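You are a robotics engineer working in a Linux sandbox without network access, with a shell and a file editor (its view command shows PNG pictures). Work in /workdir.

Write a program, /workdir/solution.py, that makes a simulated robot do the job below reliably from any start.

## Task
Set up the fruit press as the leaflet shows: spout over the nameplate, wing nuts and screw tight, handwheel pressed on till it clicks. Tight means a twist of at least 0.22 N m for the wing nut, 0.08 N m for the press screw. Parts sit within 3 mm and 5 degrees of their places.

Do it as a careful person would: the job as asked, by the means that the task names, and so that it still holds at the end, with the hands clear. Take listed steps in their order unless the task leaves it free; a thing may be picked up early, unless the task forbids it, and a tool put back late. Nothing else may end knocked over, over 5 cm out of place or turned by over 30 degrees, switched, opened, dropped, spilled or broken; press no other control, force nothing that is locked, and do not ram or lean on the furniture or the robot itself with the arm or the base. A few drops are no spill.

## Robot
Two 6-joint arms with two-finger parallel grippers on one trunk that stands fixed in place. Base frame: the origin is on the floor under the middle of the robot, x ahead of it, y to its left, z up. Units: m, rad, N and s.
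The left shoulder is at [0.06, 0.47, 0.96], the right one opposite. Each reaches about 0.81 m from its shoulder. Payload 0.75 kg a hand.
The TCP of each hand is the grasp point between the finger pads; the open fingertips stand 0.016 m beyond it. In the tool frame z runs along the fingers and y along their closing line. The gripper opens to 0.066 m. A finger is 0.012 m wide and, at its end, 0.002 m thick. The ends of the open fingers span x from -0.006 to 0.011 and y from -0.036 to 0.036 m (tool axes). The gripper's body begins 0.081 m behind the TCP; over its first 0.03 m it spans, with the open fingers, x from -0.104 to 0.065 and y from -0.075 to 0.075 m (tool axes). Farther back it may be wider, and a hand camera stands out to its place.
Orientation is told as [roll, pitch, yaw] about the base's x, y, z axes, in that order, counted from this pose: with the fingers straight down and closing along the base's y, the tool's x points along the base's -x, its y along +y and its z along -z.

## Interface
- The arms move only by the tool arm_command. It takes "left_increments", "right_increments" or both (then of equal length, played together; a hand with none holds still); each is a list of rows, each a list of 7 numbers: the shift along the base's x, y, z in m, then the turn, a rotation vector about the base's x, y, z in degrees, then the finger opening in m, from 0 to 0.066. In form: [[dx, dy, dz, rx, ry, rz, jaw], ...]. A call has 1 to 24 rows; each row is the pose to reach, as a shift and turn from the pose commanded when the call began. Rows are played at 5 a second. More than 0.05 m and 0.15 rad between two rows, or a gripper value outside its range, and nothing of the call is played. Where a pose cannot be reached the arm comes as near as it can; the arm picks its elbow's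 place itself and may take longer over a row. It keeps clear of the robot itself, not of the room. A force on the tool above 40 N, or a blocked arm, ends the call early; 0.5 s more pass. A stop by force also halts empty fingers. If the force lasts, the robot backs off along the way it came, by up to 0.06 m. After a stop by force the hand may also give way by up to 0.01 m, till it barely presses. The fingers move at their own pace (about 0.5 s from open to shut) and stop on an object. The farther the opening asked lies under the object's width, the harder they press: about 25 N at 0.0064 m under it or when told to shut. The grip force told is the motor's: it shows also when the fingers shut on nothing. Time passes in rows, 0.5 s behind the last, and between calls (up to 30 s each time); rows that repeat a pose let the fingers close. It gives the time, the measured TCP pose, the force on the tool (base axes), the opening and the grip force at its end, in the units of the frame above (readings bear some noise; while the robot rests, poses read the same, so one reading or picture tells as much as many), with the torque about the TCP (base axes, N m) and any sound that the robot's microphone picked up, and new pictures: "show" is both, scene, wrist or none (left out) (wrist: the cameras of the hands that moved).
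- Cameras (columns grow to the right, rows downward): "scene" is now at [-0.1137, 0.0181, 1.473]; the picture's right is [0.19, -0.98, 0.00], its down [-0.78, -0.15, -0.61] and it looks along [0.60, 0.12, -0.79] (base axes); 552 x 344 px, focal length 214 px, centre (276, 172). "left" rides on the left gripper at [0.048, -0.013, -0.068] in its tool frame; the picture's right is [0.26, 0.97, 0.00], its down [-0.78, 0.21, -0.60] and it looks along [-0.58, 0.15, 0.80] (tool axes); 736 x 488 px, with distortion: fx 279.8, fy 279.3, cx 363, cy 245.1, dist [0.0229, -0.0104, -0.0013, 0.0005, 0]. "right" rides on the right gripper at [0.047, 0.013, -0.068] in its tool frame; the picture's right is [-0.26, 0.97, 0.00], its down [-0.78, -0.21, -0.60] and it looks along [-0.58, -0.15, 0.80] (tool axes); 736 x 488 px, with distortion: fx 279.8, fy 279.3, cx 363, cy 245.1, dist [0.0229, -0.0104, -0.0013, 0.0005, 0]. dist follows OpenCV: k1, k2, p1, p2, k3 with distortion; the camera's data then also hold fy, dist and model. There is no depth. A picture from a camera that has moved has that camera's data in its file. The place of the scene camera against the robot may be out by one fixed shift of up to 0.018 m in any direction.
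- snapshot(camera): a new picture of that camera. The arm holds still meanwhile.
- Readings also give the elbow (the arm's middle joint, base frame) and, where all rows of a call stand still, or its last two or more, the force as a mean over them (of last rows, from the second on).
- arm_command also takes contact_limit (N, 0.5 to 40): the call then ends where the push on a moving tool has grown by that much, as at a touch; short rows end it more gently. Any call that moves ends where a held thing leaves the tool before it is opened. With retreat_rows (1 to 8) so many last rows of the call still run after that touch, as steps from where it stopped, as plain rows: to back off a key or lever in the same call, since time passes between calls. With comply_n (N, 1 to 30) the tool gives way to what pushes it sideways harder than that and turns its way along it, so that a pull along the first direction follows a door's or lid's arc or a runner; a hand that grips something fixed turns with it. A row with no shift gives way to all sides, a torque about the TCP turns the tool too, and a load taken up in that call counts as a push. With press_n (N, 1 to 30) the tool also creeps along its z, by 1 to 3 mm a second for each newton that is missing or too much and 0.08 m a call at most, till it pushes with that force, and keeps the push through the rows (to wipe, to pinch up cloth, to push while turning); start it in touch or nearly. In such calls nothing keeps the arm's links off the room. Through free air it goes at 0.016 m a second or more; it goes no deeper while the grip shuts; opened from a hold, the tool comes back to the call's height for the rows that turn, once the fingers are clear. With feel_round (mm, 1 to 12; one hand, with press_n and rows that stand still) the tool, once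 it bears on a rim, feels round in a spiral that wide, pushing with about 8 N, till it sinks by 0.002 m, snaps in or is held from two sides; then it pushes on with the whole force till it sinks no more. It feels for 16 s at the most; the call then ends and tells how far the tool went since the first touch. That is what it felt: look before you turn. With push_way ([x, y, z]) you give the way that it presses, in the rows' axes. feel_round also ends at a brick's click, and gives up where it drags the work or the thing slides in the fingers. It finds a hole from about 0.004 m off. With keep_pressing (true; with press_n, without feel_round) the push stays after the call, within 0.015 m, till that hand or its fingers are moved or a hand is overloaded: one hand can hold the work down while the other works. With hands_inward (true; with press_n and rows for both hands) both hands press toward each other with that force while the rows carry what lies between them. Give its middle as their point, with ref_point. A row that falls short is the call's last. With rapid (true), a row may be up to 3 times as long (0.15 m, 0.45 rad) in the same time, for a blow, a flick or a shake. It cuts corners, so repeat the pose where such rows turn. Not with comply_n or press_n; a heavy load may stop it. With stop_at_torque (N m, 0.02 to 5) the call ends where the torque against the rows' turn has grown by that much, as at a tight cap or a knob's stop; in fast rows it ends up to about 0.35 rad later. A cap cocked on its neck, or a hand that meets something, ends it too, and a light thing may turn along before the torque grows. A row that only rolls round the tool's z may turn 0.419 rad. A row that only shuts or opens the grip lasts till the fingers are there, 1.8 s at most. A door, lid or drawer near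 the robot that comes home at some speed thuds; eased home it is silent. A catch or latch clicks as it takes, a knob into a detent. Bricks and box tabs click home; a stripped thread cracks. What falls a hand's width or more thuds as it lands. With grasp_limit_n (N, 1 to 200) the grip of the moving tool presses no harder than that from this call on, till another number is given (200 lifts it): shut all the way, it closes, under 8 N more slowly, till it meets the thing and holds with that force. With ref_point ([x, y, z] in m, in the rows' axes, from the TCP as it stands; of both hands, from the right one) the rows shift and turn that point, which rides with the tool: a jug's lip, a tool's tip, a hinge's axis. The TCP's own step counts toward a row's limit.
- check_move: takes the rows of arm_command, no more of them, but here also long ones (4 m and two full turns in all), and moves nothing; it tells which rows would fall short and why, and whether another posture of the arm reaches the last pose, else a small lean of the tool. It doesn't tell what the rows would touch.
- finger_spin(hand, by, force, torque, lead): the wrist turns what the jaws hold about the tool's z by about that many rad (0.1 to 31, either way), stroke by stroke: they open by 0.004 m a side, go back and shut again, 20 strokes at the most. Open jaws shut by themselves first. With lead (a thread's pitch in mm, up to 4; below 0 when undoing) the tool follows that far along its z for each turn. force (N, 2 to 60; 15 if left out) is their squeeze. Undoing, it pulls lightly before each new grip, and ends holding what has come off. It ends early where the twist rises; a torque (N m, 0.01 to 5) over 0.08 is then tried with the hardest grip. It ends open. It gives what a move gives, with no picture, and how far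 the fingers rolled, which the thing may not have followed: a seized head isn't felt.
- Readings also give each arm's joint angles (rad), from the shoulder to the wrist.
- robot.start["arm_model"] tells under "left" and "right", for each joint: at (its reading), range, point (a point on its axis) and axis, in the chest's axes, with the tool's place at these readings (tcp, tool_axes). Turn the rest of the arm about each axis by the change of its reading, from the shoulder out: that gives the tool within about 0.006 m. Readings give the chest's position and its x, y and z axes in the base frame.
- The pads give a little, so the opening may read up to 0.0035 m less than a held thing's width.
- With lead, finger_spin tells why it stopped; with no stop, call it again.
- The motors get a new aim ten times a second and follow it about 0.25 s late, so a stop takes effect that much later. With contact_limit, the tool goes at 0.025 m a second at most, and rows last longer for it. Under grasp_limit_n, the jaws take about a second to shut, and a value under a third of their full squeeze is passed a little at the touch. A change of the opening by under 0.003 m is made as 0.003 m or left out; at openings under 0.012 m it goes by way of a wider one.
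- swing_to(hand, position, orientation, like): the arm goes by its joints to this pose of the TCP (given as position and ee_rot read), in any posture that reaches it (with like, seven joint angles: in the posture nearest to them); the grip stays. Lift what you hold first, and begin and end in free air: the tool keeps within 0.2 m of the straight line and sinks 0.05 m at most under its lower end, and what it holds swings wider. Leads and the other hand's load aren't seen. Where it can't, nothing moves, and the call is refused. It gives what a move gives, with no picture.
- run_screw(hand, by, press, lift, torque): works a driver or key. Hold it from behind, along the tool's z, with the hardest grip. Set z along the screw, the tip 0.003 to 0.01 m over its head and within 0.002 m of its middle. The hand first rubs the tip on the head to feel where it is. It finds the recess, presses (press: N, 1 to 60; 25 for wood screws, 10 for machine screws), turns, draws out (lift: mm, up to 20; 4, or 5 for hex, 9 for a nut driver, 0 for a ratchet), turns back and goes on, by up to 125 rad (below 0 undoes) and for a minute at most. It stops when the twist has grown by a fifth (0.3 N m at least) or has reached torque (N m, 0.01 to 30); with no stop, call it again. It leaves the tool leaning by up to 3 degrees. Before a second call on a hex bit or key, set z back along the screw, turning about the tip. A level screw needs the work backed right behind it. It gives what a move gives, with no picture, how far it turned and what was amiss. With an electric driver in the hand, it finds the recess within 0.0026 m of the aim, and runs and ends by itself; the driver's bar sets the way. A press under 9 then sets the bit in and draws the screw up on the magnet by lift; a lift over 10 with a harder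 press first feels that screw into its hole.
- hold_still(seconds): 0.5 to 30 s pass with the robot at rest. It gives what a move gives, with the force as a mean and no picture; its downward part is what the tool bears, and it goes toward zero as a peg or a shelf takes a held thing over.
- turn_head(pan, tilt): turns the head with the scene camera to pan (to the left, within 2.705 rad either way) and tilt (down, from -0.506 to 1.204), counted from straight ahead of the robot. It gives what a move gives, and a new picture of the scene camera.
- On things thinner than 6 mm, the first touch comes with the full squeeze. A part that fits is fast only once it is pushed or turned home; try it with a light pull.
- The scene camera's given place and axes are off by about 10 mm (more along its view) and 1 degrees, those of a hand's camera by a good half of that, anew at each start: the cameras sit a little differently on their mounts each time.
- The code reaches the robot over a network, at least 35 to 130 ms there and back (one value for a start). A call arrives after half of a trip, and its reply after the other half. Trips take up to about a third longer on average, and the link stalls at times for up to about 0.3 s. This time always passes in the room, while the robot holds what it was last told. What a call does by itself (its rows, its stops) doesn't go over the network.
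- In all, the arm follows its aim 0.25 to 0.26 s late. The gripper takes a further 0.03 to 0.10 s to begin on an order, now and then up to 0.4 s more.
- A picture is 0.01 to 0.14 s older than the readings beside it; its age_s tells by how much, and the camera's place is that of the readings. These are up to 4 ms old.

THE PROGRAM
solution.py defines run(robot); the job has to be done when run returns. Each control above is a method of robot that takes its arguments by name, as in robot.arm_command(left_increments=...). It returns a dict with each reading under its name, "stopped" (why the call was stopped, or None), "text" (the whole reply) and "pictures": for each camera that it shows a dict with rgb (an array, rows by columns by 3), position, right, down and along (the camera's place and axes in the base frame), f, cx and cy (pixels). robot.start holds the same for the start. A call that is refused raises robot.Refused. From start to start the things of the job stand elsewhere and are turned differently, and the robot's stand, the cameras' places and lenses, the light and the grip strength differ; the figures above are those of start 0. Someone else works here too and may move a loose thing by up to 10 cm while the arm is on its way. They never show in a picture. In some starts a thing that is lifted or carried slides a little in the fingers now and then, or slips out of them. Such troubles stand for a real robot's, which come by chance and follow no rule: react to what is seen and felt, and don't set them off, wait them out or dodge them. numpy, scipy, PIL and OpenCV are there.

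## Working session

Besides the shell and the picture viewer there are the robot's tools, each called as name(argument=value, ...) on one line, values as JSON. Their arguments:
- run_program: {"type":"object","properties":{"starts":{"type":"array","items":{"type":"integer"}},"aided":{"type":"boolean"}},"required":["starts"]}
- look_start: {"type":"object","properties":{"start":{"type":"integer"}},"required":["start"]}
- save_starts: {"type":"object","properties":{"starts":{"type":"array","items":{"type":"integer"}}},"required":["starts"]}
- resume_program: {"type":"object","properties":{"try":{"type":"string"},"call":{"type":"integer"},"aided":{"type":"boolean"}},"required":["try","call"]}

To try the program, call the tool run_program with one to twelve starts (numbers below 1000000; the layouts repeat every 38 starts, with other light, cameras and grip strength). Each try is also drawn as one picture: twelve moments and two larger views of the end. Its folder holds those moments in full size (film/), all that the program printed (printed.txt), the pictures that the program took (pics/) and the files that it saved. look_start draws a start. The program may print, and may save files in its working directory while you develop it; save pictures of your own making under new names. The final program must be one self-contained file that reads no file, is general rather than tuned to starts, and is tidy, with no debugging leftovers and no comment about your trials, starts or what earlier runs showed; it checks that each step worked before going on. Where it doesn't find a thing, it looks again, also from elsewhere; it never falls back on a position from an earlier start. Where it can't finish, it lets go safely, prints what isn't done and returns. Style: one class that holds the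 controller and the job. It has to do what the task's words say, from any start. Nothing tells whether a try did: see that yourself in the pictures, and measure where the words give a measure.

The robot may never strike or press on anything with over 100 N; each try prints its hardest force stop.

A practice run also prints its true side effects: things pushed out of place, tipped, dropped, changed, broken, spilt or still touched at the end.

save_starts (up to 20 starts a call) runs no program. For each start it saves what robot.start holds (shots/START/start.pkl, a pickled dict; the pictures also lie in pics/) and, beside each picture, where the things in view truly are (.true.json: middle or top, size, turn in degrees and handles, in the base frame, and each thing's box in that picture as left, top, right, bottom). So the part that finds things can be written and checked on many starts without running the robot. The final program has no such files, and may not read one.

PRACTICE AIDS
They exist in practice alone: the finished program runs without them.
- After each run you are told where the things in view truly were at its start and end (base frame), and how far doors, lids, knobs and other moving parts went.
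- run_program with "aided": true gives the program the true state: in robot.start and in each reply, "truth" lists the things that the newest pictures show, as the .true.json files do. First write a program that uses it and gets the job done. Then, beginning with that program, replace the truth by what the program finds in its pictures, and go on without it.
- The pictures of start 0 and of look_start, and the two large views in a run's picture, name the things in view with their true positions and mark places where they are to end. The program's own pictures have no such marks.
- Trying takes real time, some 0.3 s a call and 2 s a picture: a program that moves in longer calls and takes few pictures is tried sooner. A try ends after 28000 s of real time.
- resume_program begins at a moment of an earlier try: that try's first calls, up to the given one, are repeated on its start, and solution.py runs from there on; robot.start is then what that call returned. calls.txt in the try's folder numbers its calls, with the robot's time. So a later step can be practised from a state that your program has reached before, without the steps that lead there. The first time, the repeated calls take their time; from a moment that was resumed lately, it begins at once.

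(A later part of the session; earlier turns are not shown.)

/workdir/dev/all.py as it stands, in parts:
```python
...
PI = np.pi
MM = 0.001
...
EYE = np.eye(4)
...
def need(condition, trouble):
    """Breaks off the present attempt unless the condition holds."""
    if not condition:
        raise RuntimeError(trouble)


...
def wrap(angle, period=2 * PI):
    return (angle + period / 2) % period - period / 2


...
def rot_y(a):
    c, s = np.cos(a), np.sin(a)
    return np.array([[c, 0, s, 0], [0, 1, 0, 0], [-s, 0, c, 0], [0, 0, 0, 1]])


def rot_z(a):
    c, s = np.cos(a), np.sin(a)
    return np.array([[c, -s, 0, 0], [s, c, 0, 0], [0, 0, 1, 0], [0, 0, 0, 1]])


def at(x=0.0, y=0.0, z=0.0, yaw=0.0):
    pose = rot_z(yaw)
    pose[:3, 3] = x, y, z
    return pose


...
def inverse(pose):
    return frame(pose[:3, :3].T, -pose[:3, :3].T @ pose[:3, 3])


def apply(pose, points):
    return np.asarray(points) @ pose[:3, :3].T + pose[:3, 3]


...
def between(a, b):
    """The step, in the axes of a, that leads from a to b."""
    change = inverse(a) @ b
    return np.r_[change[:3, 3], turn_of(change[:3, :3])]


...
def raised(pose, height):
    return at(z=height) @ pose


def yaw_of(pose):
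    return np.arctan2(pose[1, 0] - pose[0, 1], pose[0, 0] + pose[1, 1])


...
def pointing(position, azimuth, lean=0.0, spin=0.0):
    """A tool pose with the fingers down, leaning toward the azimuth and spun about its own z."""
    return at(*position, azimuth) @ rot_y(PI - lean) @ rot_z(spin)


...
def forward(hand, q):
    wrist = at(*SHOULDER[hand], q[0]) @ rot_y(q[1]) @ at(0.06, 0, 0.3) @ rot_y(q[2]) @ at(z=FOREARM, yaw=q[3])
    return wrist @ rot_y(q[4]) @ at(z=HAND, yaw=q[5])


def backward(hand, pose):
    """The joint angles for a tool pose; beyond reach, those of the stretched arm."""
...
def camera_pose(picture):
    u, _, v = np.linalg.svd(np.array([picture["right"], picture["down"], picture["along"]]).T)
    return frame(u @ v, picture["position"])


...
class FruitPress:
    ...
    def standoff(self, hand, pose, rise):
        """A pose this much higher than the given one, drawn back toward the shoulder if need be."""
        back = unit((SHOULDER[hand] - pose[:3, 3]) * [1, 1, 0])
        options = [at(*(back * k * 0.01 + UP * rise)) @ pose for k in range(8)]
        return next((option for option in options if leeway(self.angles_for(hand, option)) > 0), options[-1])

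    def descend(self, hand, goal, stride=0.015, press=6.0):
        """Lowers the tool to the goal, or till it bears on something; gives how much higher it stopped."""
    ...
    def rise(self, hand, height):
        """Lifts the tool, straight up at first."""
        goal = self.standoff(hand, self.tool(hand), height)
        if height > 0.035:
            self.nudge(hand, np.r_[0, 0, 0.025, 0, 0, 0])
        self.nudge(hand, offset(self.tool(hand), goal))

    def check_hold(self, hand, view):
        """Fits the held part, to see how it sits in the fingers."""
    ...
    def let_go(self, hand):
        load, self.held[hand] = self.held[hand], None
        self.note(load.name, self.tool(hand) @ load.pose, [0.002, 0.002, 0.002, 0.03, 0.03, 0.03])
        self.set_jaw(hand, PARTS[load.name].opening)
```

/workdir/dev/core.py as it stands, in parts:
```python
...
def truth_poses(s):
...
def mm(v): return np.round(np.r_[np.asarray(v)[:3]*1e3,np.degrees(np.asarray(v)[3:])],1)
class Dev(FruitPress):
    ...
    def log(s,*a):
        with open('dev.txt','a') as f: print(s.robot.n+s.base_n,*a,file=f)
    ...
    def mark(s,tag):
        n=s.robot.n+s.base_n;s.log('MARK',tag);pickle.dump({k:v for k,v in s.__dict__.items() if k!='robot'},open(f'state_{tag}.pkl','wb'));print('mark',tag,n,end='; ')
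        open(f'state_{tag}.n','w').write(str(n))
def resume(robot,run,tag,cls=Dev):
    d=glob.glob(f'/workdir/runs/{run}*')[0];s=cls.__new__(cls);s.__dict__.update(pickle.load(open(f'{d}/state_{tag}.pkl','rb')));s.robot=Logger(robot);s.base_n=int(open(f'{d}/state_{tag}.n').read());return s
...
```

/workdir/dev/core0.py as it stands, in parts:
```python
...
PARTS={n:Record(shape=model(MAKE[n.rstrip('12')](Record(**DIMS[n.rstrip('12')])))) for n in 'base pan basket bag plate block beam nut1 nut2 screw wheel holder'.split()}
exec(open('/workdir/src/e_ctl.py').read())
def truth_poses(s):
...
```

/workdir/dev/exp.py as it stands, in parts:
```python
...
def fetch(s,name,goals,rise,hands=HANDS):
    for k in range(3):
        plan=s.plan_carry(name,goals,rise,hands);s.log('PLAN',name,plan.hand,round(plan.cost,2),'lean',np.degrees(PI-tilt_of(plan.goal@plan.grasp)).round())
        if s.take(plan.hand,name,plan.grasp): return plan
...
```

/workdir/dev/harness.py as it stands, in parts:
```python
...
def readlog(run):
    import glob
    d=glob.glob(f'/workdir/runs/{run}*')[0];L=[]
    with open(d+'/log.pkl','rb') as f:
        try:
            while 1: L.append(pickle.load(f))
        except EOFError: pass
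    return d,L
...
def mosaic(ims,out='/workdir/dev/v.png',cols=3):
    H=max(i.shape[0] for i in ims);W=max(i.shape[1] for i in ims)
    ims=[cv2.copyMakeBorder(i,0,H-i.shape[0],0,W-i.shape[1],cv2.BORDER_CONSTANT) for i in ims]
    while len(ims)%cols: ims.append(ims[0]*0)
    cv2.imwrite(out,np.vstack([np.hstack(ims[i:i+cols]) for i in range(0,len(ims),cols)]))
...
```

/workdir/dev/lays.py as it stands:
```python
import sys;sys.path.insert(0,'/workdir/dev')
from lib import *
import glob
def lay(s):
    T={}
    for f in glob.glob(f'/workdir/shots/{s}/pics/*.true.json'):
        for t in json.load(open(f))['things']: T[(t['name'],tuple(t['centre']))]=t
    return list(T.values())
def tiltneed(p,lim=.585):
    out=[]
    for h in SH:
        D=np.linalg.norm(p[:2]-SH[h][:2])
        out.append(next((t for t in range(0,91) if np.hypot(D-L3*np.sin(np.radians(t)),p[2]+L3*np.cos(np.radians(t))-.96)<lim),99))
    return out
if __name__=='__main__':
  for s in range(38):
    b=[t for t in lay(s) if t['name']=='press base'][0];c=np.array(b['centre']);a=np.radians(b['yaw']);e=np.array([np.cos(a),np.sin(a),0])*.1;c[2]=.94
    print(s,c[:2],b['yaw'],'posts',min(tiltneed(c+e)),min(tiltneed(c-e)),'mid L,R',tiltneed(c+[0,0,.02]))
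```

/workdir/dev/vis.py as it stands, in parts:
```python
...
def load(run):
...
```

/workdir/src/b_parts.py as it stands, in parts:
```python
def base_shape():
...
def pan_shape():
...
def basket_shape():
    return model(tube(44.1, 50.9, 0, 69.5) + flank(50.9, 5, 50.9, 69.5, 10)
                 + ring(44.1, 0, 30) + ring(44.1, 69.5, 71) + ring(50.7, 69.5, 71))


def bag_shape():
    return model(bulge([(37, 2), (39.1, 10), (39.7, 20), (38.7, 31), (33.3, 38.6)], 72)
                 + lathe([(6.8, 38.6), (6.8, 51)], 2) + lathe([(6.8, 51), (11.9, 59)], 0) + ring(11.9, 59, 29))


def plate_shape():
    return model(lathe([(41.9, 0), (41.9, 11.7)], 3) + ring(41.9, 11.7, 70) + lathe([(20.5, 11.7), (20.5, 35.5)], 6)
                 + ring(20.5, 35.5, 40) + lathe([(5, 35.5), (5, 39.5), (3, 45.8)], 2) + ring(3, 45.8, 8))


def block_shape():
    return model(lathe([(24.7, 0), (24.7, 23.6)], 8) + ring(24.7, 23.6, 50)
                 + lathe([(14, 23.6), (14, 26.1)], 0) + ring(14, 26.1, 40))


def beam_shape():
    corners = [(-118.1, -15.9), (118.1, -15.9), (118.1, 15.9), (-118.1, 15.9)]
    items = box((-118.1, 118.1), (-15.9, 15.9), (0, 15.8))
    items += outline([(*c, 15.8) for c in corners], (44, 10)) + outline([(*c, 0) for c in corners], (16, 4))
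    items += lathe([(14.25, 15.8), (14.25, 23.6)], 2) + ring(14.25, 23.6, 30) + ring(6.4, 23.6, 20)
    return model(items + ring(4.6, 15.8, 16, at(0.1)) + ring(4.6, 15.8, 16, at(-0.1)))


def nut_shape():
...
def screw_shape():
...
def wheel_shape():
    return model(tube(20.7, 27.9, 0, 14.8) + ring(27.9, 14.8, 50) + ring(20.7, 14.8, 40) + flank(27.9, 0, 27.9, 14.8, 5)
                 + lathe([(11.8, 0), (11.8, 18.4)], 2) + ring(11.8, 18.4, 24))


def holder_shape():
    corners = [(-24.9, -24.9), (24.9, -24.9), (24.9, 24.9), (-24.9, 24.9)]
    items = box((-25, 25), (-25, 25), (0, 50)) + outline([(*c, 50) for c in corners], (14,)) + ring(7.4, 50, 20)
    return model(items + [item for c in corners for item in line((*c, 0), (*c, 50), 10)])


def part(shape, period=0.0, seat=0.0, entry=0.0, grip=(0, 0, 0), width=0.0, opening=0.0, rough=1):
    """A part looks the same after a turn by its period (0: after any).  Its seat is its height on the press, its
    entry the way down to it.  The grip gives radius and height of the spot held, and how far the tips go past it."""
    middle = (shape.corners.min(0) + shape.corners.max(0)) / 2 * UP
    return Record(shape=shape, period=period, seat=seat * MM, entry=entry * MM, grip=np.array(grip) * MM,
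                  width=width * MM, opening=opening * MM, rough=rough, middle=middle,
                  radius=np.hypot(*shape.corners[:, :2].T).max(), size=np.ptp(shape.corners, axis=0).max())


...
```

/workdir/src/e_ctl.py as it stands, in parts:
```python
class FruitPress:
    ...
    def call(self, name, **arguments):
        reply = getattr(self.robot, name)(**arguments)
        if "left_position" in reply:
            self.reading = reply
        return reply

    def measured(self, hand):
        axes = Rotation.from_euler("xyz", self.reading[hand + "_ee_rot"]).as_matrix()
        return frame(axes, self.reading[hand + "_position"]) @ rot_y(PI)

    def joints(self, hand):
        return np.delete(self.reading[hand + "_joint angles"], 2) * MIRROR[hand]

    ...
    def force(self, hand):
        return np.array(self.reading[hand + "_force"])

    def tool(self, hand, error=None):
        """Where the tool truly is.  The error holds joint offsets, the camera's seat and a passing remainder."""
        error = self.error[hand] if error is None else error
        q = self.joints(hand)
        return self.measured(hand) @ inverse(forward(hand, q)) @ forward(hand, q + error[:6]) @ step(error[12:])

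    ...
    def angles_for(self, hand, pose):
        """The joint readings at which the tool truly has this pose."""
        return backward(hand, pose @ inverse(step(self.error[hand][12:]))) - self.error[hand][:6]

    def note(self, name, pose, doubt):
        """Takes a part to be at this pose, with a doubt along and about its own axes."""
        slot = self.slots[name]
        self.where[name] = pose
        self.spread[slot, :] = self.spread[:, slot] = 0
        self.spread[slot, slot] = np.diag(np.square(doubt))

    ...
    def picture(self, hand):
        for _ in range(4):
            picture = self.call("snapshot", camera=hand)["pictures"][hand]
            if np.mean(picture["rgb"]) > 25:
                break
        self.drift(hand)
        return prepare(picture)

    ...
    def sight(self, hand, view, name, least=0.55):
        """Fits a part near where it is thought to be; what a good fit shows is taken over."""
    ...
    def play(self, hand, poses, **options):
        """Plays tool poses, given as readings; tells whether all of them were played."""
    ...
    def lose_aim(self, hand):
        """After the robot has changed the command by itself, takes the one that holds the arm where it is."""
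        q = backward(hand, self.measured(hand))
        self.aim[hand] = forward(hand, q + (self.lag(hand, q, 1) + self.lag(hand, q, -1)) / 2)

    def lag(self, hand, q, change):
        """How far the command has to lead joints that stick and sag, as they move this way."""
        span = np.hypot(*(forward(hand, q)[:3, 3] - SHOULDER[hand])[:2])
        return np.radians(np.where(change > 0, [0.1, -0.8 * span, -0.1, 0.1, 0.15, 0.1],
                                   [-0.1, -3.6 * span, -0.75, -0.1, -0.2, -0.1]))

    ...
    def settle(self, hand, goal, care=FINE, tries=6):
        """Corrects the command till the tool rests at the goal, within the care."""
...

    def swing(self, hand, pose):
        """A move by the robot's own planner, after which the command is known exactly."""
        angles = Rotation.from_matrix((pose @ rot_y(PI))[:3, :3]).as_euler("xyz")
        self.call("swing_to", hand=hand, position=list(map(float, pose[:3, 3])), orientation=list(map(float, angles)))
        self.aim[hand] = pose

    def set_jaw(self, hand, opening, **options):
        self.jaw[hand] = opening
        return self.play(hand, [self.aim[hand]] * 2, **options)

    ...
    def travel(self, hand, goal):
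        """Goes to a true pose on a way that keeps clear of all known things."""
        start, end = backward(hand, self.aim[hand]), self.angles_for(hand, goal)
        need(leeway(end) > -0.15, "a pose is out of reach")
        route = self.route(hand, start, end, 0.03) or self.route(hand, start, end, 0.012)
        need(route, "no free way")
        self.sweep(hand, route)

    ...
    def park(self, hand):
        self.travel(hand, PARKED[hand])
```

```bash
cd /workdir; cat runs/025_start94/dev.txt | cut -c1-260 
```

```text
328 [([0.434, 0.067, 0.923], 115.0, 0)]
328 start 427.4 [3.1 1.5 8.2] 30.0 f [ 1.7 -1.7  8.5] t [0.05, -0.03, 0.0] w 0.0166 q6 0.382 0.379
329 open 428.6 [1.1 0.5 3.5] 30.0 f [ 0.4 -0.7  1.2] t [-0.05, -0.04, 0.03] w 0.0536 q6 0.38 0.379
332 settle False 3 [-0.1  0.3 -2.6 -5.  -2.   0. ] -> [ 0.2  0.3 -2.6 -2.1 -2.2  0.1]
334 [([0.434, 0.067, 0.923], 115.0, 0)]
335 settle True 0 [-0.4 -1.  -1.4 -2.2 -2.2 -0.4] -> [-0.4 -1.  -1.4 -2.2 -2.2 -0.4]
335 back 434.7 [1.7 0.4 4.1] -151.0 f [-1.9  2.3 -0.9] t [-0.05, 0.02, 0.02] w 0.0536 q6 -2.773 -2.782
336 shut 436.1 [1.9 0.2 4.1] -150.0 f [-3.8  5.   0.3] t [-0.11, -0.01, 0.05] w 0.0166 q6 -2.78 -2.782
337 turn 441.4 [0.1 0.  3.5] 30.0 f [-1.6  2.8  3.2] t [0.03, 0.24, 0.02] w 0.0166 q6 0.354 0.359
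338 [([0.434, 0.067, 0.923], -64.0, 0)]
341 settle True 1 [ 0.6 -1.1 -2.8 -2.2 -2.2 -0. ] -> [-0.4 -0.3  0.5 -0.9 -1.  -0.1]
341 back 446.0 [ 0.6 -0.1  6. ] -150.0 f [-4.6  5.3 -1.3] t [-0.09, -0.04, 0.01] w 0.0536 q6 -2.779 -2.782
342 shut 447.2 [ 0.9 -0.5  6. ] -150.0 f [-4.5  5.1 -0.2] t [-0.14, -0.02, 0.03] w 0.0166 q6 -2.779 -2.782
343 turn 452.6 [0.5 0.7 5.3] 30.0 f [-5.6  5.  -0.2] t [-0.14, -0.03, 0.02] w 0.0166 q6 0.353 0.359
344 [([0.434, 0.067, 0.922], 116.0, 0)]
346 settle True 0 [ 0.7 -0.8 -0.8 -0.6 -0.8 -0.1] -> [ 0.7 -0.8 -0.8 -0.6 -0.8 -0.1]
346 back 456.1 [0.9 1.  4.7] -150.0 f [-0.1  0.2  0.7] t [0.01, 0.06, 0.02] w 0.0536 q6 -2.779 -2.782
347 shut 457.3 [1.7 0.1 4. ] -150.0 f [-0.5 -0.6  3.4] t [0.04, 0.04, 0.02] w 0.0166 q6 -2.777 -2.782
348 turn 462.7 [-0.4  0.1  3.7] 30.0 f [ 1.7 -2.   5.2] t [0.09, 0.25, 0.05] w 0.0166 q6 0.358 0.359
349 [([0.435, 0.067, 0.921], -63.0, 0)]
351 settle True 0 [ 0.6 -0.8 -0.8 -0.7 -0.9 -0.2] -> [ 0.6 -0.8 -0.8 -0.7 -0.9 -0.2]
351 back 466.8 [1.  0.9 4.7] -150.0 f [0.3 0.5 0.9] t [0.02, 0.07, -0.02] w 0.0536 q6 -2.775 -2.782
352 shut 468.1 [1.6 0.1 4.6] -150.0 f [-4.9  3.6  0.2] t [-0.12, -0.08, 0.02] w 0.0166 q6 -2.78 -2.782
353 turn 473.5 [0.1 0.4 3.9] 30.0 f [-1.2  1.5  2.5] t [0.01, 0.21, 0.05] w 0.0166 q6 0.353 0.359
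354 [([0.435, 0.067, 0.921], 117.0, 0)]
357 settle True 1 [ 0.6 -0.5 -1.8 -0.6 -0.7 -0.2] -> [ 0.2  0.1  1.2 -0.4 -0.6 -0.2]
357 back 478.1 [0.  0.3 6.7] -150.0 f [-4.1  3.7 -1.1] t [-0.12, -0.06, 0.04] w 0.0536 q6 -2.777 -2.779
358 shut 479.2 [ 1.  -0.1  8.7] -150.0 f [-2.4  1.6 -0.1] t [-0.02, -0.04, 0.0] w 0.0166 q6 -2.777 -2.779
359 turn 484.6 [0.4 0.4 8.2] 30.0 f [ 0.1 -0.6 -0.1] t [-0.01, 0.19, 0.05] w 0.0166 q6 0.353 0.362
360 [([0.435, 0.067, 0.92], -63.0, 0)]
363 settle True 1 [ 0.8 -1.6  4.2 -0.8 -0.7 -0.4] -> [-0.  -0.7 -0.3 -0.1  0.1 -0.2]
363 back 489.2 [0.8 0.  5.2] -150.0 f [-4.9  3.6 -2.6] t [-0.04, -0.05, -0.03] w 0.0536 q6 -2.777 -2.78
364 shut 490.6 [ 1.  -0.1  5.2] -150.0 f [-2.5  3.1  2. ] t [-0.04, 0.04, 0.03] w 0.0166 q6 -2.779 -2.78
365 turn 495.9 [0.5 0.7 4.9] 30.0 f [-4.6  4.1  0.2] t [-0.12, 0.05, 0.02] w 0.0166 q6 0.356 0.362
366 [([0.435, 0.067, 0.92], 117.0, 0)]
371 settle False 3 [ 0.8 -0.5 -2.1 -0.  -0.  -0.1] -> [ 0.6 -0.2 -2.1  0.1  0.  -0.1]
371 back 502.4 [0.2 0.6 3.4] -150.0 f [ 0.7  0.2 -0.9] t [-0.08, -0.04, 0.03] w 0.0536 q6 -2.777 -2.78
372 shut 504.1 [-0.5 -1.   4. ] -150.0 f [-3.8  3.7  0.6] t [0.01, -0.14, 0.01] w 0.0169 q6 -2.779 -2.78
373 turn 509.5 [1.8 1.4 3.3] 30.0 f [ 3.  -4.7  3.3] t [0.09, 0.09, 0.05] w 0.0169 q6 0.356 0.362
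374 [([0.435, 0.067, 0.919], -63.0, 0)]
376 settle True 0 [-1.2 -0.1  0.4  0.4  0.3 -0.3] -> [-1.2 -0.1  0.4  0.4  0.3 -0.3]
376 back 513.1 [ 0.1 -1.3  5.9] -150.0 f [-4.   4.3 -1.6] t [-0.05, -0.07, -0.01] w 0.0536 q6 -2.775 -2.78
377 shut 514.4 [ 0.  -1.1  5.9] -150.0 f [-4.2  3.  -0.5] t [-0.02, -0.09, -0.04] w 0.0166 q6 -2.777 -2.78
378 turn 519.9 [1.3 1.3 5. ] 30.0 f [ 1.4 -3.2  2.5] t [0.1, 0.04, 0.05] w 0.0166 q6 0.353 0.362
379 [([0.435, 0.067, 0.918], 118.0, 0)]
382 settle True 1 [-0.8 -0.7 -2.5  0.2  0.4 -0.1] -> [-0.  -0.9  1.   0.1 -0.  -0.1]
382 back 524.5 [0.8 0.1 6.5] -150.0 f [ 6.9 -6.4 -0.2] t [0.07, 0.1, -0.01] w 0.0536 q6 -2.779 -2.78
383 shut 525.7 [ 1.1 -0.2  6.4] -150.0 f [ 4.7 -5.9  0.5] t [0.09, 0.05, -0.04] w 0.0166 q6 -2.779 -2.78
384 turn 531.0 [0.3 0.3 5.8] 30.0 f [ 2.4 -2.5 -1.1] t [0.0, 0.07, 0.06] w 0.0166 q6 0.354 0.362
385 [([0.435, 0.067, 0.918], -62.0, 0)]
388 settle True 1 [ 0.5  0.3  5.5 -0.  -0.4 -0.1] -> [-0.3 -0.3  0.6  0.1  0.1  0.2]
388 back 536.0 [ 0.4 -0.3  6.1] -150.0 f [-0.6  0.8  1. ] t [0.02, -0.01, -0.02] w 0.0536 q6 -2.782 -2.78
389 shut 537.1 [ 0.3 -0.4  5.6] -150.0 f [-2.3  1.5  2.8] t [-0.04, 0.03, 0.03] w 0.0166 q6 -2.782 -2.78
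390 turn 542.5 [0.6 0.5 4.9] 30.0 f [-1.7  0.7  2.3] t [-0.04, 0.07, 0.08] w 0.0166 q6 0.356 0.362
391 [([0.435, 0.067, 0.917], 118.0, 0)]
394 settle True 1 [-1.2  0.4 -5.2  0.5  0.5 -0.3] -> [-0.5  0.5 -1.4  0.1  0.3  0.2]
394 back 547.5 [-0.5 -0.6  4.1] -150.0 f [ 0.  -0.8 -2.1] t [-0.01, -0.06, 0.0] w 0.0536 q6 -2.779 -2.781
395 shut 548.6 [-0.  -1.   4.6] -150.0 f [-1.  -0.4 -3.1] t [-0.08, -0.07, 0.02] w 0.0166 q6 -2.78 -2.781
396 turn 554.0 [1.2 0.7 4. ] 30.0 f [ 5.8 -5.4  0.5] t [0.04, 0.24, 0.02] w 0.0166 q6 0.353 0.36
397 [([0.434, 0.068, 0.916], -62.0, 0)]
401 settle True 2 [ 0.6 -0.5  5.8 -0.4 -0.  -0.2] -> [ 0.3  0.9 -0.8 -0.1 -0.1  0. ]
401 back 559.5 [-0.9  0.2  4.7] -150.0 f [ 5.3 -5.6  1.4] t [0.02, 0.09, 0.01] w 0.0536 q6 -2.779 -2.777
402 shut 560.7 [-0.2 -1.7  4.9] -150.0 f [-1.4  1.1 -0.9] t [-0.08, -0.14, 0.01] w 0.0166 q6 -2.775 -2.777
403 turn 566.1 [ 0.5 -1.   4.3] 31.0 f [-1.2  0.5 -2. ] t [-0.25, 0.01, 0.11] w 0.0166 q6 0.347 0.365
404 [([0.433, 0.068, 0.916], 118.0, 0)]
406 settle True 0 [-1.3 -0.6  0.2  0.1 -0.2 -0.4] -> [-1.3 -0.6  0.2  0.1 -0.2 -0.4]
406 back 569.7 [ 0.7 -1.2  5.7] -150.0 f [ 1.7 -0.9 -0.9] t [-0.07, -0.08, 0.0] w 0.0536 q6 -2.775 -2.777
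407 shut 570.9 [ 0.3 -2.   6. ] -150.0 f [ 4.  -3.2 -0.5] t [0.16, 0.0, 0.02] w 0.0166 q6 -2.775 -2.777
408 STOP arm_command stopped in row 3 (left hand): the torque grew by the amount asked; the commanded pose is now the measured one ['stopped in row 3 (left hand): the torque grew by the amount asked; the commanded pose is now the measured one']
408 turn 572.0 [ 0.5 -2.   5.9] -159.0 f [ 0.9 -0.2  0.5] t [0.0, -0.04, -0.2] w 0.0166 q6 -2.621 -2.623
409 [([0.433, 0.068, 0.916], 106.0, 0)]
409 MARK nt
410 more 573.2 [ 0.5 -2.   6. ] -159.0 f [ 0.7 -1.9  0.1] t [0.11, -0.02, 0.14] w 0.0166 q6 -2.621 -2.583
411 more 574.4 [ 0.5 -1.9  6. ] -161.0 f [-1.8  0.8 -0.5] t [-0.04, -0.08, 0.23] w 0.0166 q6 -2.595 -2.543
412 more 575.6 [ 0.4 -1.9  5.9] -163.0 f [ 3.6 -3.9  6.9] t [0.14, 0.11, 0.25] w 0.0166 q6 -2.559 -2.503
413 more 576.8 [ 0.4 -1.9  5.9] -165.0 f [ 1.9 -3.6  6. ] t [0.15, 0.16, 0.33] w 0.0169 q6 -2.52 -2.463
414 more 577.9 [ 0.5 -2.   6. ] -167.0 f [-4.   2.7  0.3] t [-0.16, -0.13, 0.36] w 0.0169 q6 -2.491 -2.423
415 [([0.433, 0.068, 0.916], 105.0, 0)]
```

```bash
cd /workdir; cat > /tmp/a.py <<'EOF'
import sys; sys.path.insert(0,'/workdir/dev')
from core import *
d,L=readlog('025')
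for n,(name,kw,r) in enumerate(L):
    if 383<=n+326<=402 and name=='arm_command':
        rows=np.array(kw['left_increments']);print(n+326,len(rows),np.round(rows[-1][:3]*1e3,1),np.round(rows[-1][3:],2),'|',np.round(np.array(r['left_position'])*1e3,1),np.round(np.degrees(r['left_joint angles']),2)[[0,1,3,4,5]],r['left_force'])
EOF
python3 /tmp/a.py
```

```text
383 2 [0. 0. 0.] [0. 0. 0. 0.] | [437.   71.8 929.5] [46.18 44.81 45.49  0.92 91.21] [4.7, -5.9, 0.5]
384 24 [0. 0. 0.] [   0.32   -3.59 -179.96    0.  ] | [436.6  72.3 928.9] [46.29 44.4  46.41  0.8  90.58] [2.4, -2.5, -1.1]
386 2 [0. 0. 0.] [0.   0.   0.   0.05] | [437.   72.7 929.2] [46.18 44.29 46.52  0.8  90.58] [4.1, -5.2, 0.6]
387 9 [0. 0. 0.] [ -0.32   3.59 179.96   0.05] | [437.8  73.3 934.1] [46.18 44.29 45.49  0.57 91.39] [-2.1, 3.5, -1.8]
388 3 [ -1.6   0.9 -16.8] [1.05 1.34 0.04 0.05] | [437.   72.6 929.2] [46.18 44.81 45.61  0.92 91.21] [-0.6, 0.8, 1.0]
389 2 [0. 0. 0.] [0. 0. 0. 0.] | [436.9  72.6 928.7] [46.18 44.92 45.61  0.92 91.21] [-2.3, 1.5, 2.8]
390 24 [0. 0. 0.] [  -3.95   -0.22 -179.96    0.  ] | [436.9  72.  928. ] [46.18 44.58 46.12  0.92 90.7 ] [-1.7, 0.7, 2.3]
392 2 [0. 0. 0.] [0.   0.   0.   0.05] | [437.1  72.3 927.8] [46.18 44.58 46.18  0.92 90.7 ] [-2.0, 0.3, 1.0]
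393 9 [0. 0. 0.] [  3.95   0.22 179.96   0.05] | [436.1  73.3 923.5] [46.18 44.98 46.29  0.92 90.81] [0.8, -0.7, 0.6]
394 3 [ 1.9 -1.6 18. ] [-1.54 -1.48  0.08  0.05] | [436.8  73.4 927.3] [46.12 44.69 46.01  0.97 91.1 ] [0.0, -0.8, -2.1]
395 2 [0. 0. 0.] [0. 0. 0. 0.] | [436.4  73.  927.8] [46.18 44.69 46.01  0.97 91.1 ] [-1.0, -0.4, -3.1]
396 24 [0. 0. 0.] [   0.57   -4.91 -179.93    0.  ] | [437.   71.4 927.1] [46.29 44.69 46.18  0.92 90.58] [5.8, -5.4, 0.5]
398 2 [0. 0. 0.] [0.   0.   0.   0.05] | [437.6  71.6 929.8] [46.18 44.52 46.12  0.8  90.53] [0.1, -0.6, -1.2]
399 9 [0. 0. 0.] [ -0.57   4.91 179.93   0.05] | [437.9  72.4 934.4] [46.01 44.4  45.32  1.2  91.5 ] [3.3, -1.9, 0.1]
400 2 [-2.4  0.4 -3.7] [ 0.56  0.26 -0.27  0.05] | [437.6  73.3 930.7] [46.01 44.4  46.12  1.09 90.93] [4.3, -4.5, 1.3]
401 2 [-0.1 -0.2 -0.8] [ 0.05 -0.06 -0.27  0.05] | [437.6  73.8 927.8] [46.12 44.29 46.7   0.92 90.41] [5.3, -5.6, 1.4]
402 2 [0. 0. 0.] [0. 0. 0. 0.] | [435.7  73.2 928.1] [46.18 44.4  46.58  0.92 90.81] [-1.4, 1.1, -0.9]
```

```bash
cd /workdir; python3 - <<'EOF'
import re
p='src/e_ctl.py';t=open(p).read()
t=t.replace('''        q = backward(hand, self.measured(hand))
        self.aim[hand] = forward(hand, q + (self.lag(hand, q, 1) + self.lag(hand, q, -1)) / 2)
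''','''        self.aim[hand] = self.resting(hand, backward(hand, self.measured(hand)))

    def resting(self, hand, q):
        """The command under which the joints rest at these angles, urged neither way."""
        return forward(hand, q + (self.lag(hand, q, 1) + self.lag(hand, q, -1)) / 2)
''')
t=t.replace('''    def swing(self, hand, pose):''','''    def roll(self, hand, angle, pace, **options):
        """Rolls the wrist alone by this angle, from where it is."""
        rest, count = self.resting(hand, backward(hand, self.measured(hand))), int(abs(angle) / pace) + 1
        return self.play(hand, [rest @ rot_z(angle * min(k / count, 1)) for k in range(count + 2)], **options)

    def swing(self, hand, pose):''')
open(p,'w').write(t)
EOF
cat > src/g_job.py <<'EOF'
    # ------------------------------------------------------------ the steps of the job

    def place_of(self, name):
        """Where a part belongs on the press."""
        base = self.where["base"]
        place = base @ at(STUDS.get(name, 0.0), 0, PARTS[name].seat)
        if name in MATES:
            mate, height = MATES[name]
            place[:3, 3] = apply(self.where[mate], [0, 0, height]) + UP * (place[2, 3] - self.where[mate][2, 3] - height) * (name != "wheel")
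        return place

    def look_round(self, hand, names):
        """Takes a picture, to see how the load is held and where these parts are."""
        view = self.picture(hand)
        if self.held[hand]:
            need(self.check_hold(hand, view).score > 0.4, "the part is not in the hand as it should be")
        return [self.sight(hand, view, name).good for name in names]

    def feel_in(self, hand, force, spiral=None):
        """Presses down, feeling round for the hole if a spiral is given; gives the robot's reply."""
        options = {"feel_round": spiral} if spiral else {}
        reply = self.call("arm_command", **{hand + "_increments": [[0.0] * 6 + [self.jaw[hand]]] * (2 if spiral else 20)},
                          press_n=force, push_way=[0.0, 0.0, -1.0], **options)
        self.lose_aim(hand)
        return reply

    def hover(self, hand, name, turn, guides):
        """Brings the held part just above the way into its place; gives a function for the tool's goal."""
        def goal(height=0.0):
            return raised(self.place_of(name) @ turn @ inverse(self.held[hand].pose), height)

        entry = PARTS[name].entry
        self.look_round(hand, [])
        self.travel(hand, self.standoff(hand, goal(), entry + 0.03))
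        for height in (0.014, 0.004):
            self.look_round(hand, guides)
            self.descend(hand, goal(entry + height))
        self.settle(hand, goal(entry + 0.004))
        return goal

    def twist(self, hand):
        return float(self.measured(hand)[:3, 2] @ self.reading[hand + "_ft_torque"]) * -1

    def upright_grip(self, hand, name, floor, roll):
        """The tool straight above a nut or the screw, flat on its sides, with the wrist's roll nearest to this."""
        spec, part = PARTS[name], self.where[name]
        spot = apply(part, [0, 0, spec.grip[1]])
        tips = max(spot[2] - spec.grip[2], floor)
        pose = pointing((*spot[:2], tips + 0.017), yaw_of(part))
        return pose @ rot_z(wrap(roll - self.angles_for(hand, pose)[5], spec.period) + self.angles_for(hand, pose)[5] * 0) @ rot_z(
            np.round((roll - self.angles_for(hand, pose)[5]) / spec.period) * spec.period - wrap(roll - self.angles_for(hand, pose)[5], spec.period))
EOF
cat > src/g_job.py <<'EOF'
    # ------------------------------------------------------------ the steps of the job

    def place_of(self, name):
        """Where a part belongs on the press."""
        place = self.where["base"] @ at(STUDS.get(name, 0.0), 0, PARTS[name].seat)
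        if name in MATES:
            mate, height = MATES[name]
            spot = apply(self.where[mate], [0, 0, height])
            place[:3, 3] = spot if name == "wheel" else (*spot[:2], place[2, 3])
        return place

    def look_round(self, hand, names):
        """Takes a picture, to see how the load is held and where these parts are."""
        view = self.picture(hand)
        if self.held[hand]:
            need(self.check_hold(hand, view).score > 0.4, "the part is not in the hand as it should be")
        return [self.sight(hand, view, name).good for name in names]

    def press(self, hand, force, rows, **options):
        """Pushes straight down with a force; gives the robot's reply."""
        reply = self.call("arm_command", **{hand + "_increments": [[0.0] * 6 + [float(self.jaw[hand])]] * rows},
                          press_n=force, push_way=[0.0, 0.0, -1.0], **options)
        self.lose_aim(hand)
        return reply

    def hover(self, hand, name, turn, guides):
        """Brings the held part just above the way into its place; gives a function for the tool's goal."""
        def goal(height=0.0):
            return raised(self.place_of(name) @ turn @ inverse(self.held[hand].pose), height)

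        entry = PARTS[name].entry
        self.look_round(hand, [])
        self.travel(hand, self.standoff(hand, goal(), entry + 0.03))
        for height in (0.014, 0.004):
            self.look_round(hand, guides)
            self.descend(hand, goal(entry + height))
        self.settle(hand, goal(entry + 0.004))
        return goal

    def twist(self, hand):
        """The torque that resists a clockwise roll of the downward tool."""
        return self.reading[hand + "_ft_torque"][2]

    def upright_grip(self, hand, name, floor):
        """The tool straight above a nut or the screw, flat on its sides, and how far to roll to a stroke's start."""
        spec, part = PARTS[name], self.where[name]
        spot = apply(part, [0, 0, spec.grip[1]])
        pose = pointing((*spot[:2], max(spot[2] - spec.grip[2], floor) + 0.017), yaw_of(part))
        return pose @ rot_z(-((self.angles_for(hand, pose)[5] - LOWEST[5] - 0.1) // spec.period) * spec.period)

    def tighten(self, hand, name, floor, pitch, torque):
        """Turns a nut or the screw down, stroke by stroke, till it takes the torque."""
        spec = PARTS[name]
        self.jaw[hand] = 0.054
        self.travel(hand, self.standoff(hand, self.upright_grip(hand, name, floor), 0.045))
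        self.look_round(hand, ["base", "beam", name])
        self.settle(hand, raised(self.upright_grip(hand, name, floor), 0.025), FAIR, 2)
        self.descend(hand, self.upright_grip(hand, name, floor))
        for _ in range(30):
            need(self.look_round(hand, ["beam", name])[1], f"the {name} is not on its thread")
            self.settle(hand, self.upright_grip(hand, name, floor), LOOSE, 3)
            self.set_jaw(hand, 0.0)
            start = self.joints(hand)[5]
            free = self.roll(hand, (HIGHEST[5] - 0.3 - start) // spec.period * spec.period, 0.14, stop_at_torque=0.12)
            for _ in range(0 if free else 14):
                if self.twist(hand) >= torque or self.joints(hand)[5] > HIGHEST[5]:
                    break
                self.play(hand, [self.aim[hand] @ rot_z(0.035)] * 3)
                self.log('more', self.twist(hand), self.joints(hand)[5], backward(hand, self.aim[hand])[5])
            tight, turned = self.twist(hand) >= torque, self.joints(hand)[5] - start
            self.log('STROKE', round(turned, 2), self.twist(hand), mm(between(self.place_of(name), self.where[name])), self.force(hand))
            self.roll(hand, 0.0, 0.1)
            self.set_jaw(hand, 0.054)
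            self.note(name, self.where[name] @ at(z=-pitch * turned / (2 * PI), yaw=-turned), [0.001] * 3 + [0.02, 0.02, 0.15])
            if tight:
                return
            grip = self.upright_grip(hand, name, floor)
            self.roll(hand, self.angles_for(hand, grip)[5] - self.joints(hand)[5], 0.4)
        need(False, f"the {name} does not get tight")
EOF
cat > src/d_const.py <<'EOF'
PARKED = {hand: pointing((0.3, SHOULDER[hand][1], 1.08), 0.0, 0.2) for hand in HANDS}
PLATFORM = (0.2, 0.84)
ARM_DOUBT = np.r_[np.full(6, 0.028), 0.003, 0.003, 0.007, np.full(3, 0.005), np.full(3, 0.001), np.full(3, 0.003)]
FINE = np.array([0.0007, 0.0007, 0.003, 0.015, 0.015, 0.008])
FAIR = np.array([0.0015, 0.0015, 0.004, 0.025, 0.025, 0.025])
LOOSE = np.array([0.0018, 0.0018, 0.002, 0.035, 0.035, 0.1])
STUDS = {"nut1": -0.1, "nut2": 0.1}
MATES = {"block": ("plate", 0.04), "screw": ("beam", 0.0236), "wheel": ("screw", 0.0527)}


EOF
cat > solution.py <<'EOF'
import sys; sys.path.insert(0,'/workdir/dev')
from exp import *
def run(robot):
    s=resume(robot,'025','nt');h='left';s.play(h,[s.aim[h]@rot_z(.2*k/4) for k in range(1,5)]+[s.aim[h]@rot_z(.2)]*2);s.log(s.twist(h));s.roll(h,0,.1)
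    s.set_jaw(h,.054);s.note('nut1',s.place_of('nut1')@rot_z(np.radians(105+94)),[.001]*3+[.02,.02,.2]);s.rise(h,.05);s.look_round(h,['base','nut1']);s.park(h)
    name='nut2';spec=PARTS[name]
    plan=fetch(s,name,lambda h,g:s.turned(name,s.place_of(name)),spec.entry+.012);h=plan.hand
    goal=s.hover(h,name,inverse(s.place_of(name))@plan.goal,['base','beam'])
    s.log('short',s.descend(h,goal(.005),.007));s.look_round(h,[]);s.let_go(h);s.rise(h,.05);s.look_round(h,['base','beam',name]);s.log('AT',mm(between(s.place_of(name),s.where[name])))
    if h!='right': s.park(h)
    s.mark('n2on');h='right'
    s.tighten(h,name,s.place_of(name)[2,3]+.0055,.00125,.36)
    s.rise(h,.05);s.look_round(h,['base','beam',name]);s.log('AT',mm(between(s.place_of(name),s.where[name])));s.park(h);s.mark('n2')
    name='screw';spec=PARTS[name]
    plan=fetch(s,name,lambda h,g:[s.place_of(name)@rot_z(a) for a in np.radians(np.arange(0,360,15))],spec.entry+.012);h=plan.hand
    s.mark('sheld')
    goal=s.hover(h,name,inverse(s.place_of(name))@plan.goal,['base','beam']);s.mark('sh')
    s.log('short',s.descend(h,goal(.015),.007));s.look_round(h,[]);s.mark('sd')
EOF
```

```text
(no output)
```

resume_program(try="025_start94", call=409, aided=true)

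```text
start 94: the program crashed; ended at 584 s after 7 calls; force stops 0; side effects: none; picture: runs/026_start94/film.png
truly, at the start (base frame, m): press base middle [0.426, -0.032, 0.833], turned -95.0 degrees; juice pan middle [0.551, 0.318, 0.752], turned 83.0 degrees; slatted basket middle [0.321, -0.402, 0.775], turned 116.0 degrees; apple pulp bag middle [0.491, -0.27, 0.77], turned -98.0 degrees; pressing plate middle [0.364, 0.401, 0.763], turned -83.0 degrees; thrust block middle [0.279, 0.267, 0.753], turned 10.0 degrees; press beam middle [0.28, -0.022, 0.752], turned -94.0 degrees; wing nut middle [0.431, 0.173, 0.75], turned -161.0 degrees; wing nut middle [0.335, 0.144, 0.75], turned -70.0 degrees; press screw middle [0.549, -0.436, 0.751], turned 102.0 degrees; handwheel middle [0.313, -0.225, 0.75], turned -46.0 degrees; screw holder middle [0.396, -0.275, 0.765], turned -90.0 degrees; fruit press leaflet middle [0.707, -0.029, 0.873], turned -91.0 degrees
truly, at the end (base frame, m): press base middle [0.425, -0.032, 0.833], turned -94.0 degrees; juice pan middle [0.411, -0.032, 0.782], turned -94.0 degrees; slatted basket middle [0.425, -0.032, 0.809], turned -154.0 degrees; apple pulp bag middle [0.427, -0.031, 0.804], turned -110.0 degrees; pressing plate middle [0.426, -0.032, 0.839], turned -170.0 degrees; thrust block middle [0.426, -0.032, 0.865], turned 70.0 degrees; press beam middle [0.426, -0.031, 0.902], turned -94.0 degrees; wing nut middle [0.433, 0.068, 0.916], turned 104.0 degrees; wing nut middle [0.335, 0.144, 0.75], turned -70.0 degrees; press screw middle [0.549, -0.436, 0.751], turned 102.0 degrees; handwheel middle [0.313, -0.225, 0.75], turned -46.0 degrees; screw holder middle [0.396, -0.275, 0.765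], turned -90.0 degrees
Traceback (most recent call last):
  File "solution.py", line 7, in run
    plan=fetch(s,name,lambda h,g:s.turned(name,s.place_of(name)),spec.entry+.012);h=plan.hand
  File "/workdir/dev/exp.py", line 13, in fetch
    plan=s.plan_carry(name,goals,rise,hands);s.log('PLAN',name,plan.hand,round(plan.cost,2),'lean',np.degrees(PI-tilt_of(plan.goal@plan.grasp)).round())
                                                               ^^^^^^^^^
AttributeError: 'NoneType' object has no attribute 'hand'
```

```bash
cd /workdir; python3 - <<'EOF'
p='src/b_parts.py';t=open(p).read()
i=t.index('def part(shape')
t=t[:i]+'''def grasp(height, past, opening, side=0.0, turn=0.0, skew=0.0, drawback=0.0, rest=EYE):
    """A way to hold a part, at all leans of the tool.  The spot held lies at this height and so far to the side; the
    tips go past it.  With a skew the part turns into line as the fingers shut.  A drawback keeps it for want of better."""
    spot = apply(rest @ rot_z(turn), np.array([0, side, height]) * MM)
    return [Record(opening=opening * MM, drawback=drawback, lean=abs(lean),
                   **{key: inverse(rest) @ pointing(spot, turn + angle, lean) @ at(-0.001, 0, (past - 17) * MM)
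                      for key, angle in (("pose", skew), ("hold", 0.0))})
            for lean in np.radians(np.arange(-48, 49, 6))]


def part(shape, period=0.0, seat=0.0, entry=0.0, grasps=(), rough=1, rest=EYE):
    """A part looks the same after a turn by its period (0: after any).  Its seat is its height on the press, its
    entry the way down to it, its rest the pose in which it lies on a table at the origin."""
    return Record(shape=shape, period=period, seat=seat * MM, entry=entry * MM, grasps=grasps, rough=rough, rest=rest,
                  radius=np.hypot(*apply(rest, shape.corners)[:, :2].T).max())


LYING = at(z=0.0108) @ rot_y(np.radians(79)) @ at(z=-0.032)
NUT_GRASPS = grasp(6, 4.5, 36) + grasp(13, 8, 58, turn=PI / 2, drawback=1.0)
NUT_GRASPS += [way for skew in (-0.45, 0.45) for way in grasp(6, 4.5, 46, skew=skew, drawback=1.2)]
SCREW_GRASPS = [way for turn in (0, PI) for skew in (0, -0.6, 0.6)
                for way in grasp(45.8, 6, 46 + 25 * abs(skew), 0, turn, skew, 2 * abs(skew), LYING)]
PAN_GRASPS = [way for turn in np.radians(np.arange(-150, 151, 15)) if abs(wrap(turn - PI / 4, PI / 2)) > 0.1
              for side, way_round in ((67.4, 0), (-67.4, PI)) for way in grasp(16, 8, 20, side, turn + way_round)[::2]]
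PARTS = {
    "base": part(base_shape(), PI),
    "pan": part(pan_shape(), 2 * PI, 29.6, 13, PAN_GRASPS),
    "basket": part(basket_shape(), 0, 33.1, 11, grasp(58, 12, 26, 47.5) + grasp(58, 12, 26, -47.5)),
    "bag": part(bag_shape(), 0, 33.1, 70, grasp(51, 8, 42), rough=3),
    "plate": part(plate_shape(), 0, 76.5, 30, grasp(25, 9, 58)),
    "block": part(block_shape(), 0, 112, 12, grasp(14, 8, 66)),
    "beam": part(beam_shape(), PI, 149.7, 37, grasp(9, 6, 50) + grasp(9, 6, 40, drawback=0.3)),
    "nut1": part(nut_shape(), PI, 165.5, 21, NUT_GRASPS),
    "nut2": part(nut_shape(), PI, 165.5, 21, NUT_GRASPS),
    "screw": part(screw_shape(), PI / 3, 134.5, 41, SCREW_GRASPS, rest=LYING),
    "wheel": part(wheel_shape(), 0, 187.2, 14, grasp(8, 6, 66)),
    "holder": part(holder_shape(), PI / 2),
}


'''
open(p,'w').write(t)
EOF
python3 - <<'EOF'
import sys; sys.path.insert(0,'/workdir/dev')
from core import *
print(apply(LYING,PARTS['screw'].shape.corners)[:,2].min(), {n:len(p.grasps) for n,p in PARTS.items()})
from lays import lay
print([t for t in lay(3) if t['name']=='press screw'][0])
print(set(t['name'] for s in range(38) for t in lay(s)))
EOF
```

```text
-0.00014414155335853562 {'base': 0, 'pan': 306, 'basket': 34, 'bag': 17, 'plate': 17, 'block': 17, 'beam': 34, 'nut1': 68, 'nut2': 68, 'screw': 102, 'wheel': 17, 'holder': 0}
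{'name': 'press screw', 'centre': [0.279, -0.245, 0.751], 'size': [0.025, 0.029, 0.067], 'yaw': 129.0, 'tilt': 79, 'foot_top_z': [0.732, 0.77]}
{'slatted basket', 'wing nut', 'screw holder', 'handwheel', 'press screw', 'press base', 'juice pan', 'juice pitcher', 'thrust block', 'crab apple', 'pressing plate', 'apple pulp bag', 'fruit press leaflet', 'press beam'}
```

```bash
cd /workdir; python3 - <<'EOF'
import sys; sys.path.insert(0,'/workdir/dev')
from core import *
from lays import lay
for s in range(38):
    o=[(t['name'][:8],t['centre'],t['size']) for t in lay(s) if t['name'] in('juice pitcher','crab apple')]
    if o: print(s,o[:3])
print([(s,[ (t['centre'][:2],t['yaw']) for t in lay(s) if t['name']=='fruit press leaflet']) for s in range(0,38,4)],[t['size'] for t in lay(0) if t['name']=='fruit press leaflet'])
ims=[cv2.imread(f'/workdir/shots/{s}/pics/000_scene.png') for s in (0,5,11,12,19,28)]
mosaic([cv2.resize(i,None,fx=1.2,fy=1.2) for i in ims])
EOF
```

```text
8 [('juice pi', [0.752, -0.472, 0.815], [0.134, 0.095, 0.151])]
11 [('juice pi', [0.752, -0.421, 0.815], [0.134, 0.095, 0.151])]
28 [('crab app', [0.717, 0.53, 0.762], [0.039, 0.039, 0.038])]
36 [('juice pi', [0.802, -0.372, 0.815], [0.134, 0.095, 0.151])]
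[(0, []), (4, []), (8, [([0.733, 0.02], -90.0)]), (12, []), (16, []), (20, []), (24, []), (28, [([0.72, 0.121], -89.0)]), (32, []), (36, [])] []
```

View /workdir/dev/v.png

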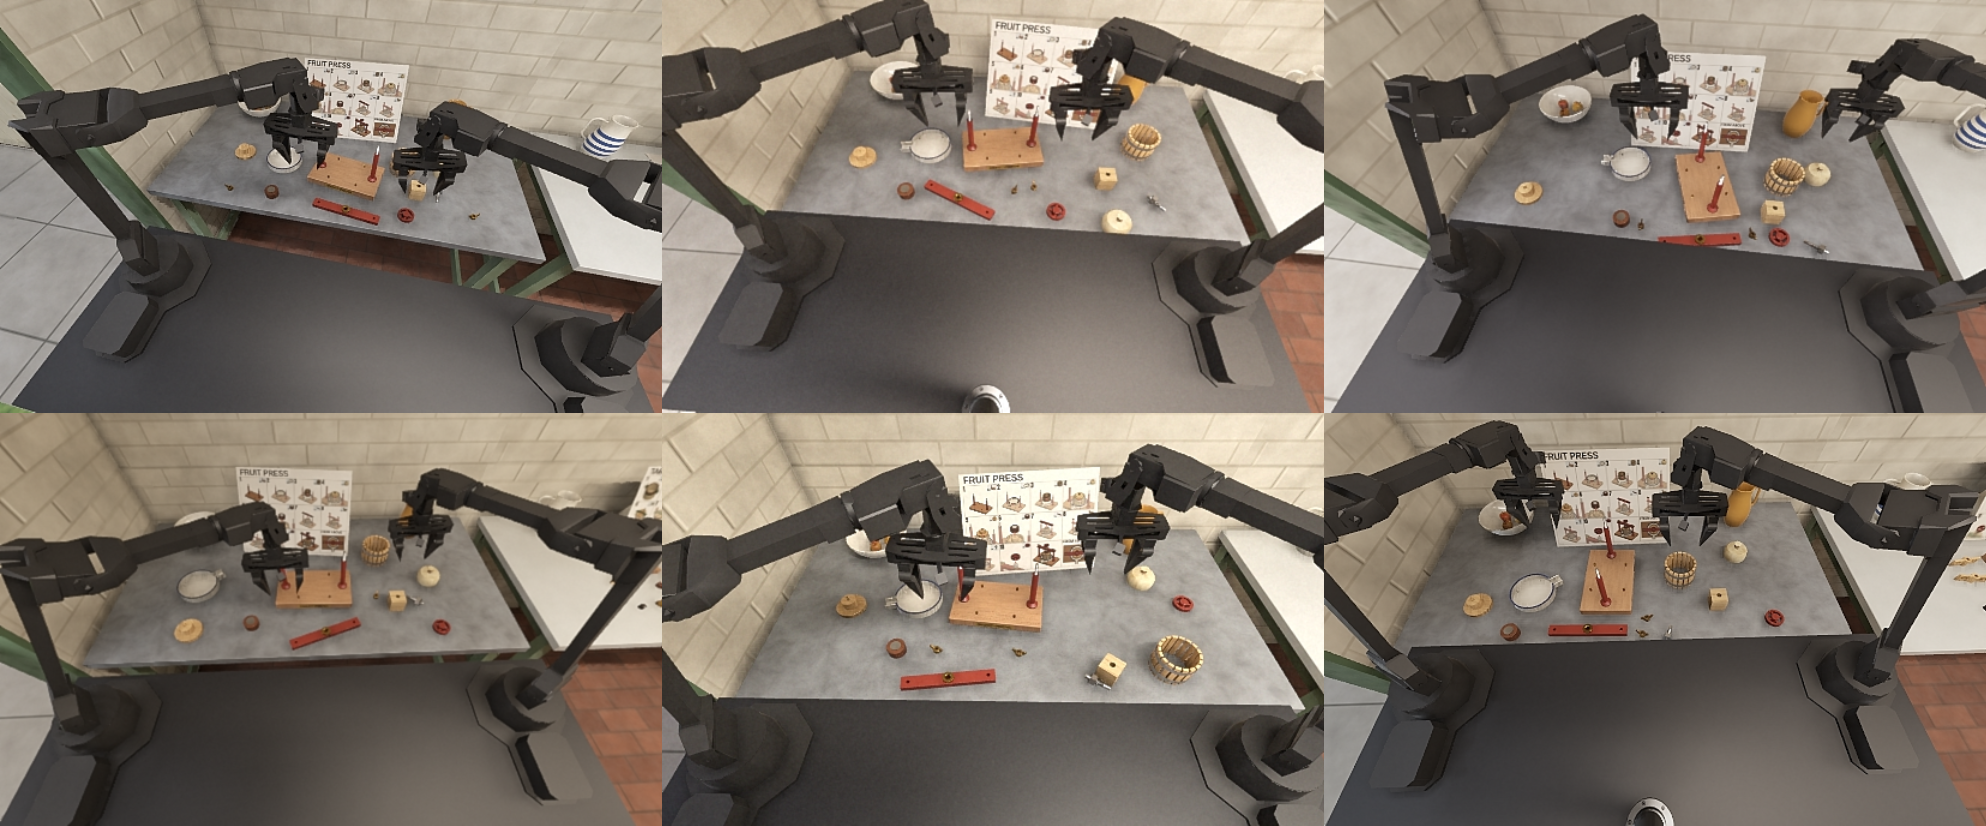

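```bash
cd /workdir; python3 - <<'EOF'
import sys; sys.path.insert(0,'/workdir/dev')
from core import *
for S,pts in ((5,[(300,222),(450,232)]),(12,[(250,255),(400,254)]),(19,[(250,286),(400,291)]),(28,[(200,229),(400,223)]),(0,[(300,256),(450,280)])):
    st=pickle.load(open(f'/workdir/shots/{S}/start.pkl','rb'));p=st['pictures']['scene'];C=camera_pose(p)
    for u,v in pts:
        d=C[:3,:3]@np.array([(u/1.2-p['cx'])/p['f'],(v/1.2-p['cy'])/p['f'],1]);print(S,(C[:3,3]+d*(.833-C[2,3])/d[2]).round(3),end=' ')
    print()
ims=[]
for S in (11,28,8):
    for c in ('left','right'): ims.append(cv2.rotate(cv2.imread(f'/workdir/shots/{S}/pics/000_{c}.png'),cv2.ROTATE_180))
mosaic([cv2.resize(i,None,fx=.8,fy=.8) for i in ims])
for S in range(38):
    P=truth_poses(S);n=min(P,key=lambda n:apply(P[n],PARTS[n].shape.corners)[:,0].min());print(S,n,P[n][0,3].round(3),apply(P[n],PARTS[n].shape.corners)[:,0].min().round(3),end=' | ')
EOF
```

```text
5 [0.182 0.114 0.833] 5 [ 0.186 -0.271  0.833] 
12 [0.186 0.194 0.833] 12 [ 0.171 -0.197  0.833] 
19 [0.195 0.178 0.833] 19 [ 0.187 -0.141  0.833] 
28 [0.192 0.338 0.833] 28 [ 0.193 -0.198  0.833] 
0 [0.187 0.164 0.833] 0 [ 0.195 -0.234  0.833] 
0 beam 0.412 0.38 | 1 basket 0.331 0.281 | 2 wheel 0.296 0.268 | 3 screw 0.259 0.256 | 4 nut1 0.312 0.303 | 5 bag 0.245 0.206 | 6 beam 0.32 0.276 | 7 beam 0.237 0.217 | 8 beam 0.246 0.168 | 9 beam 0.222 0.188 | 10 block 0.365 0.341 | 11 beam 0.234 0.198 | 12 beam 0.337 0.282 | 13 beam 0.258 0.238 | 14 beam 0.317 0.26 | 15 beam 0.407 0.385 | 16 beam 0.333 0.309 | 17 nut1 0.255 0.246 | 18 block 0.279 0.255 | 19 beam 0.272 0.244 | 20 nut1 0.321 0.312 | 21 nut2 0.261 0.241 | 22 basket 0.29 0.24 | 23 nut1 0.408 0.39 | 24 beam 0.388 0.335 | 25 beam 0.246 0.185 | 26 screw 0.242 0.239 | 27 nut1 0.233 0.217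 | 28 screw 0.266 0.204 | 29 beam 0.384 0.327 | 30 nut2 0.317 0.301 | 31 beam 0.338 0.31 | 32 beam 0.266 0.213 | 33 beam 0.319 0.295 | 34 block 0.321 0.297 | 35 screw 0.278 0.277 | 36 nut1 0.249 0.238 | 37 beam 0.277 0.231 | 
```

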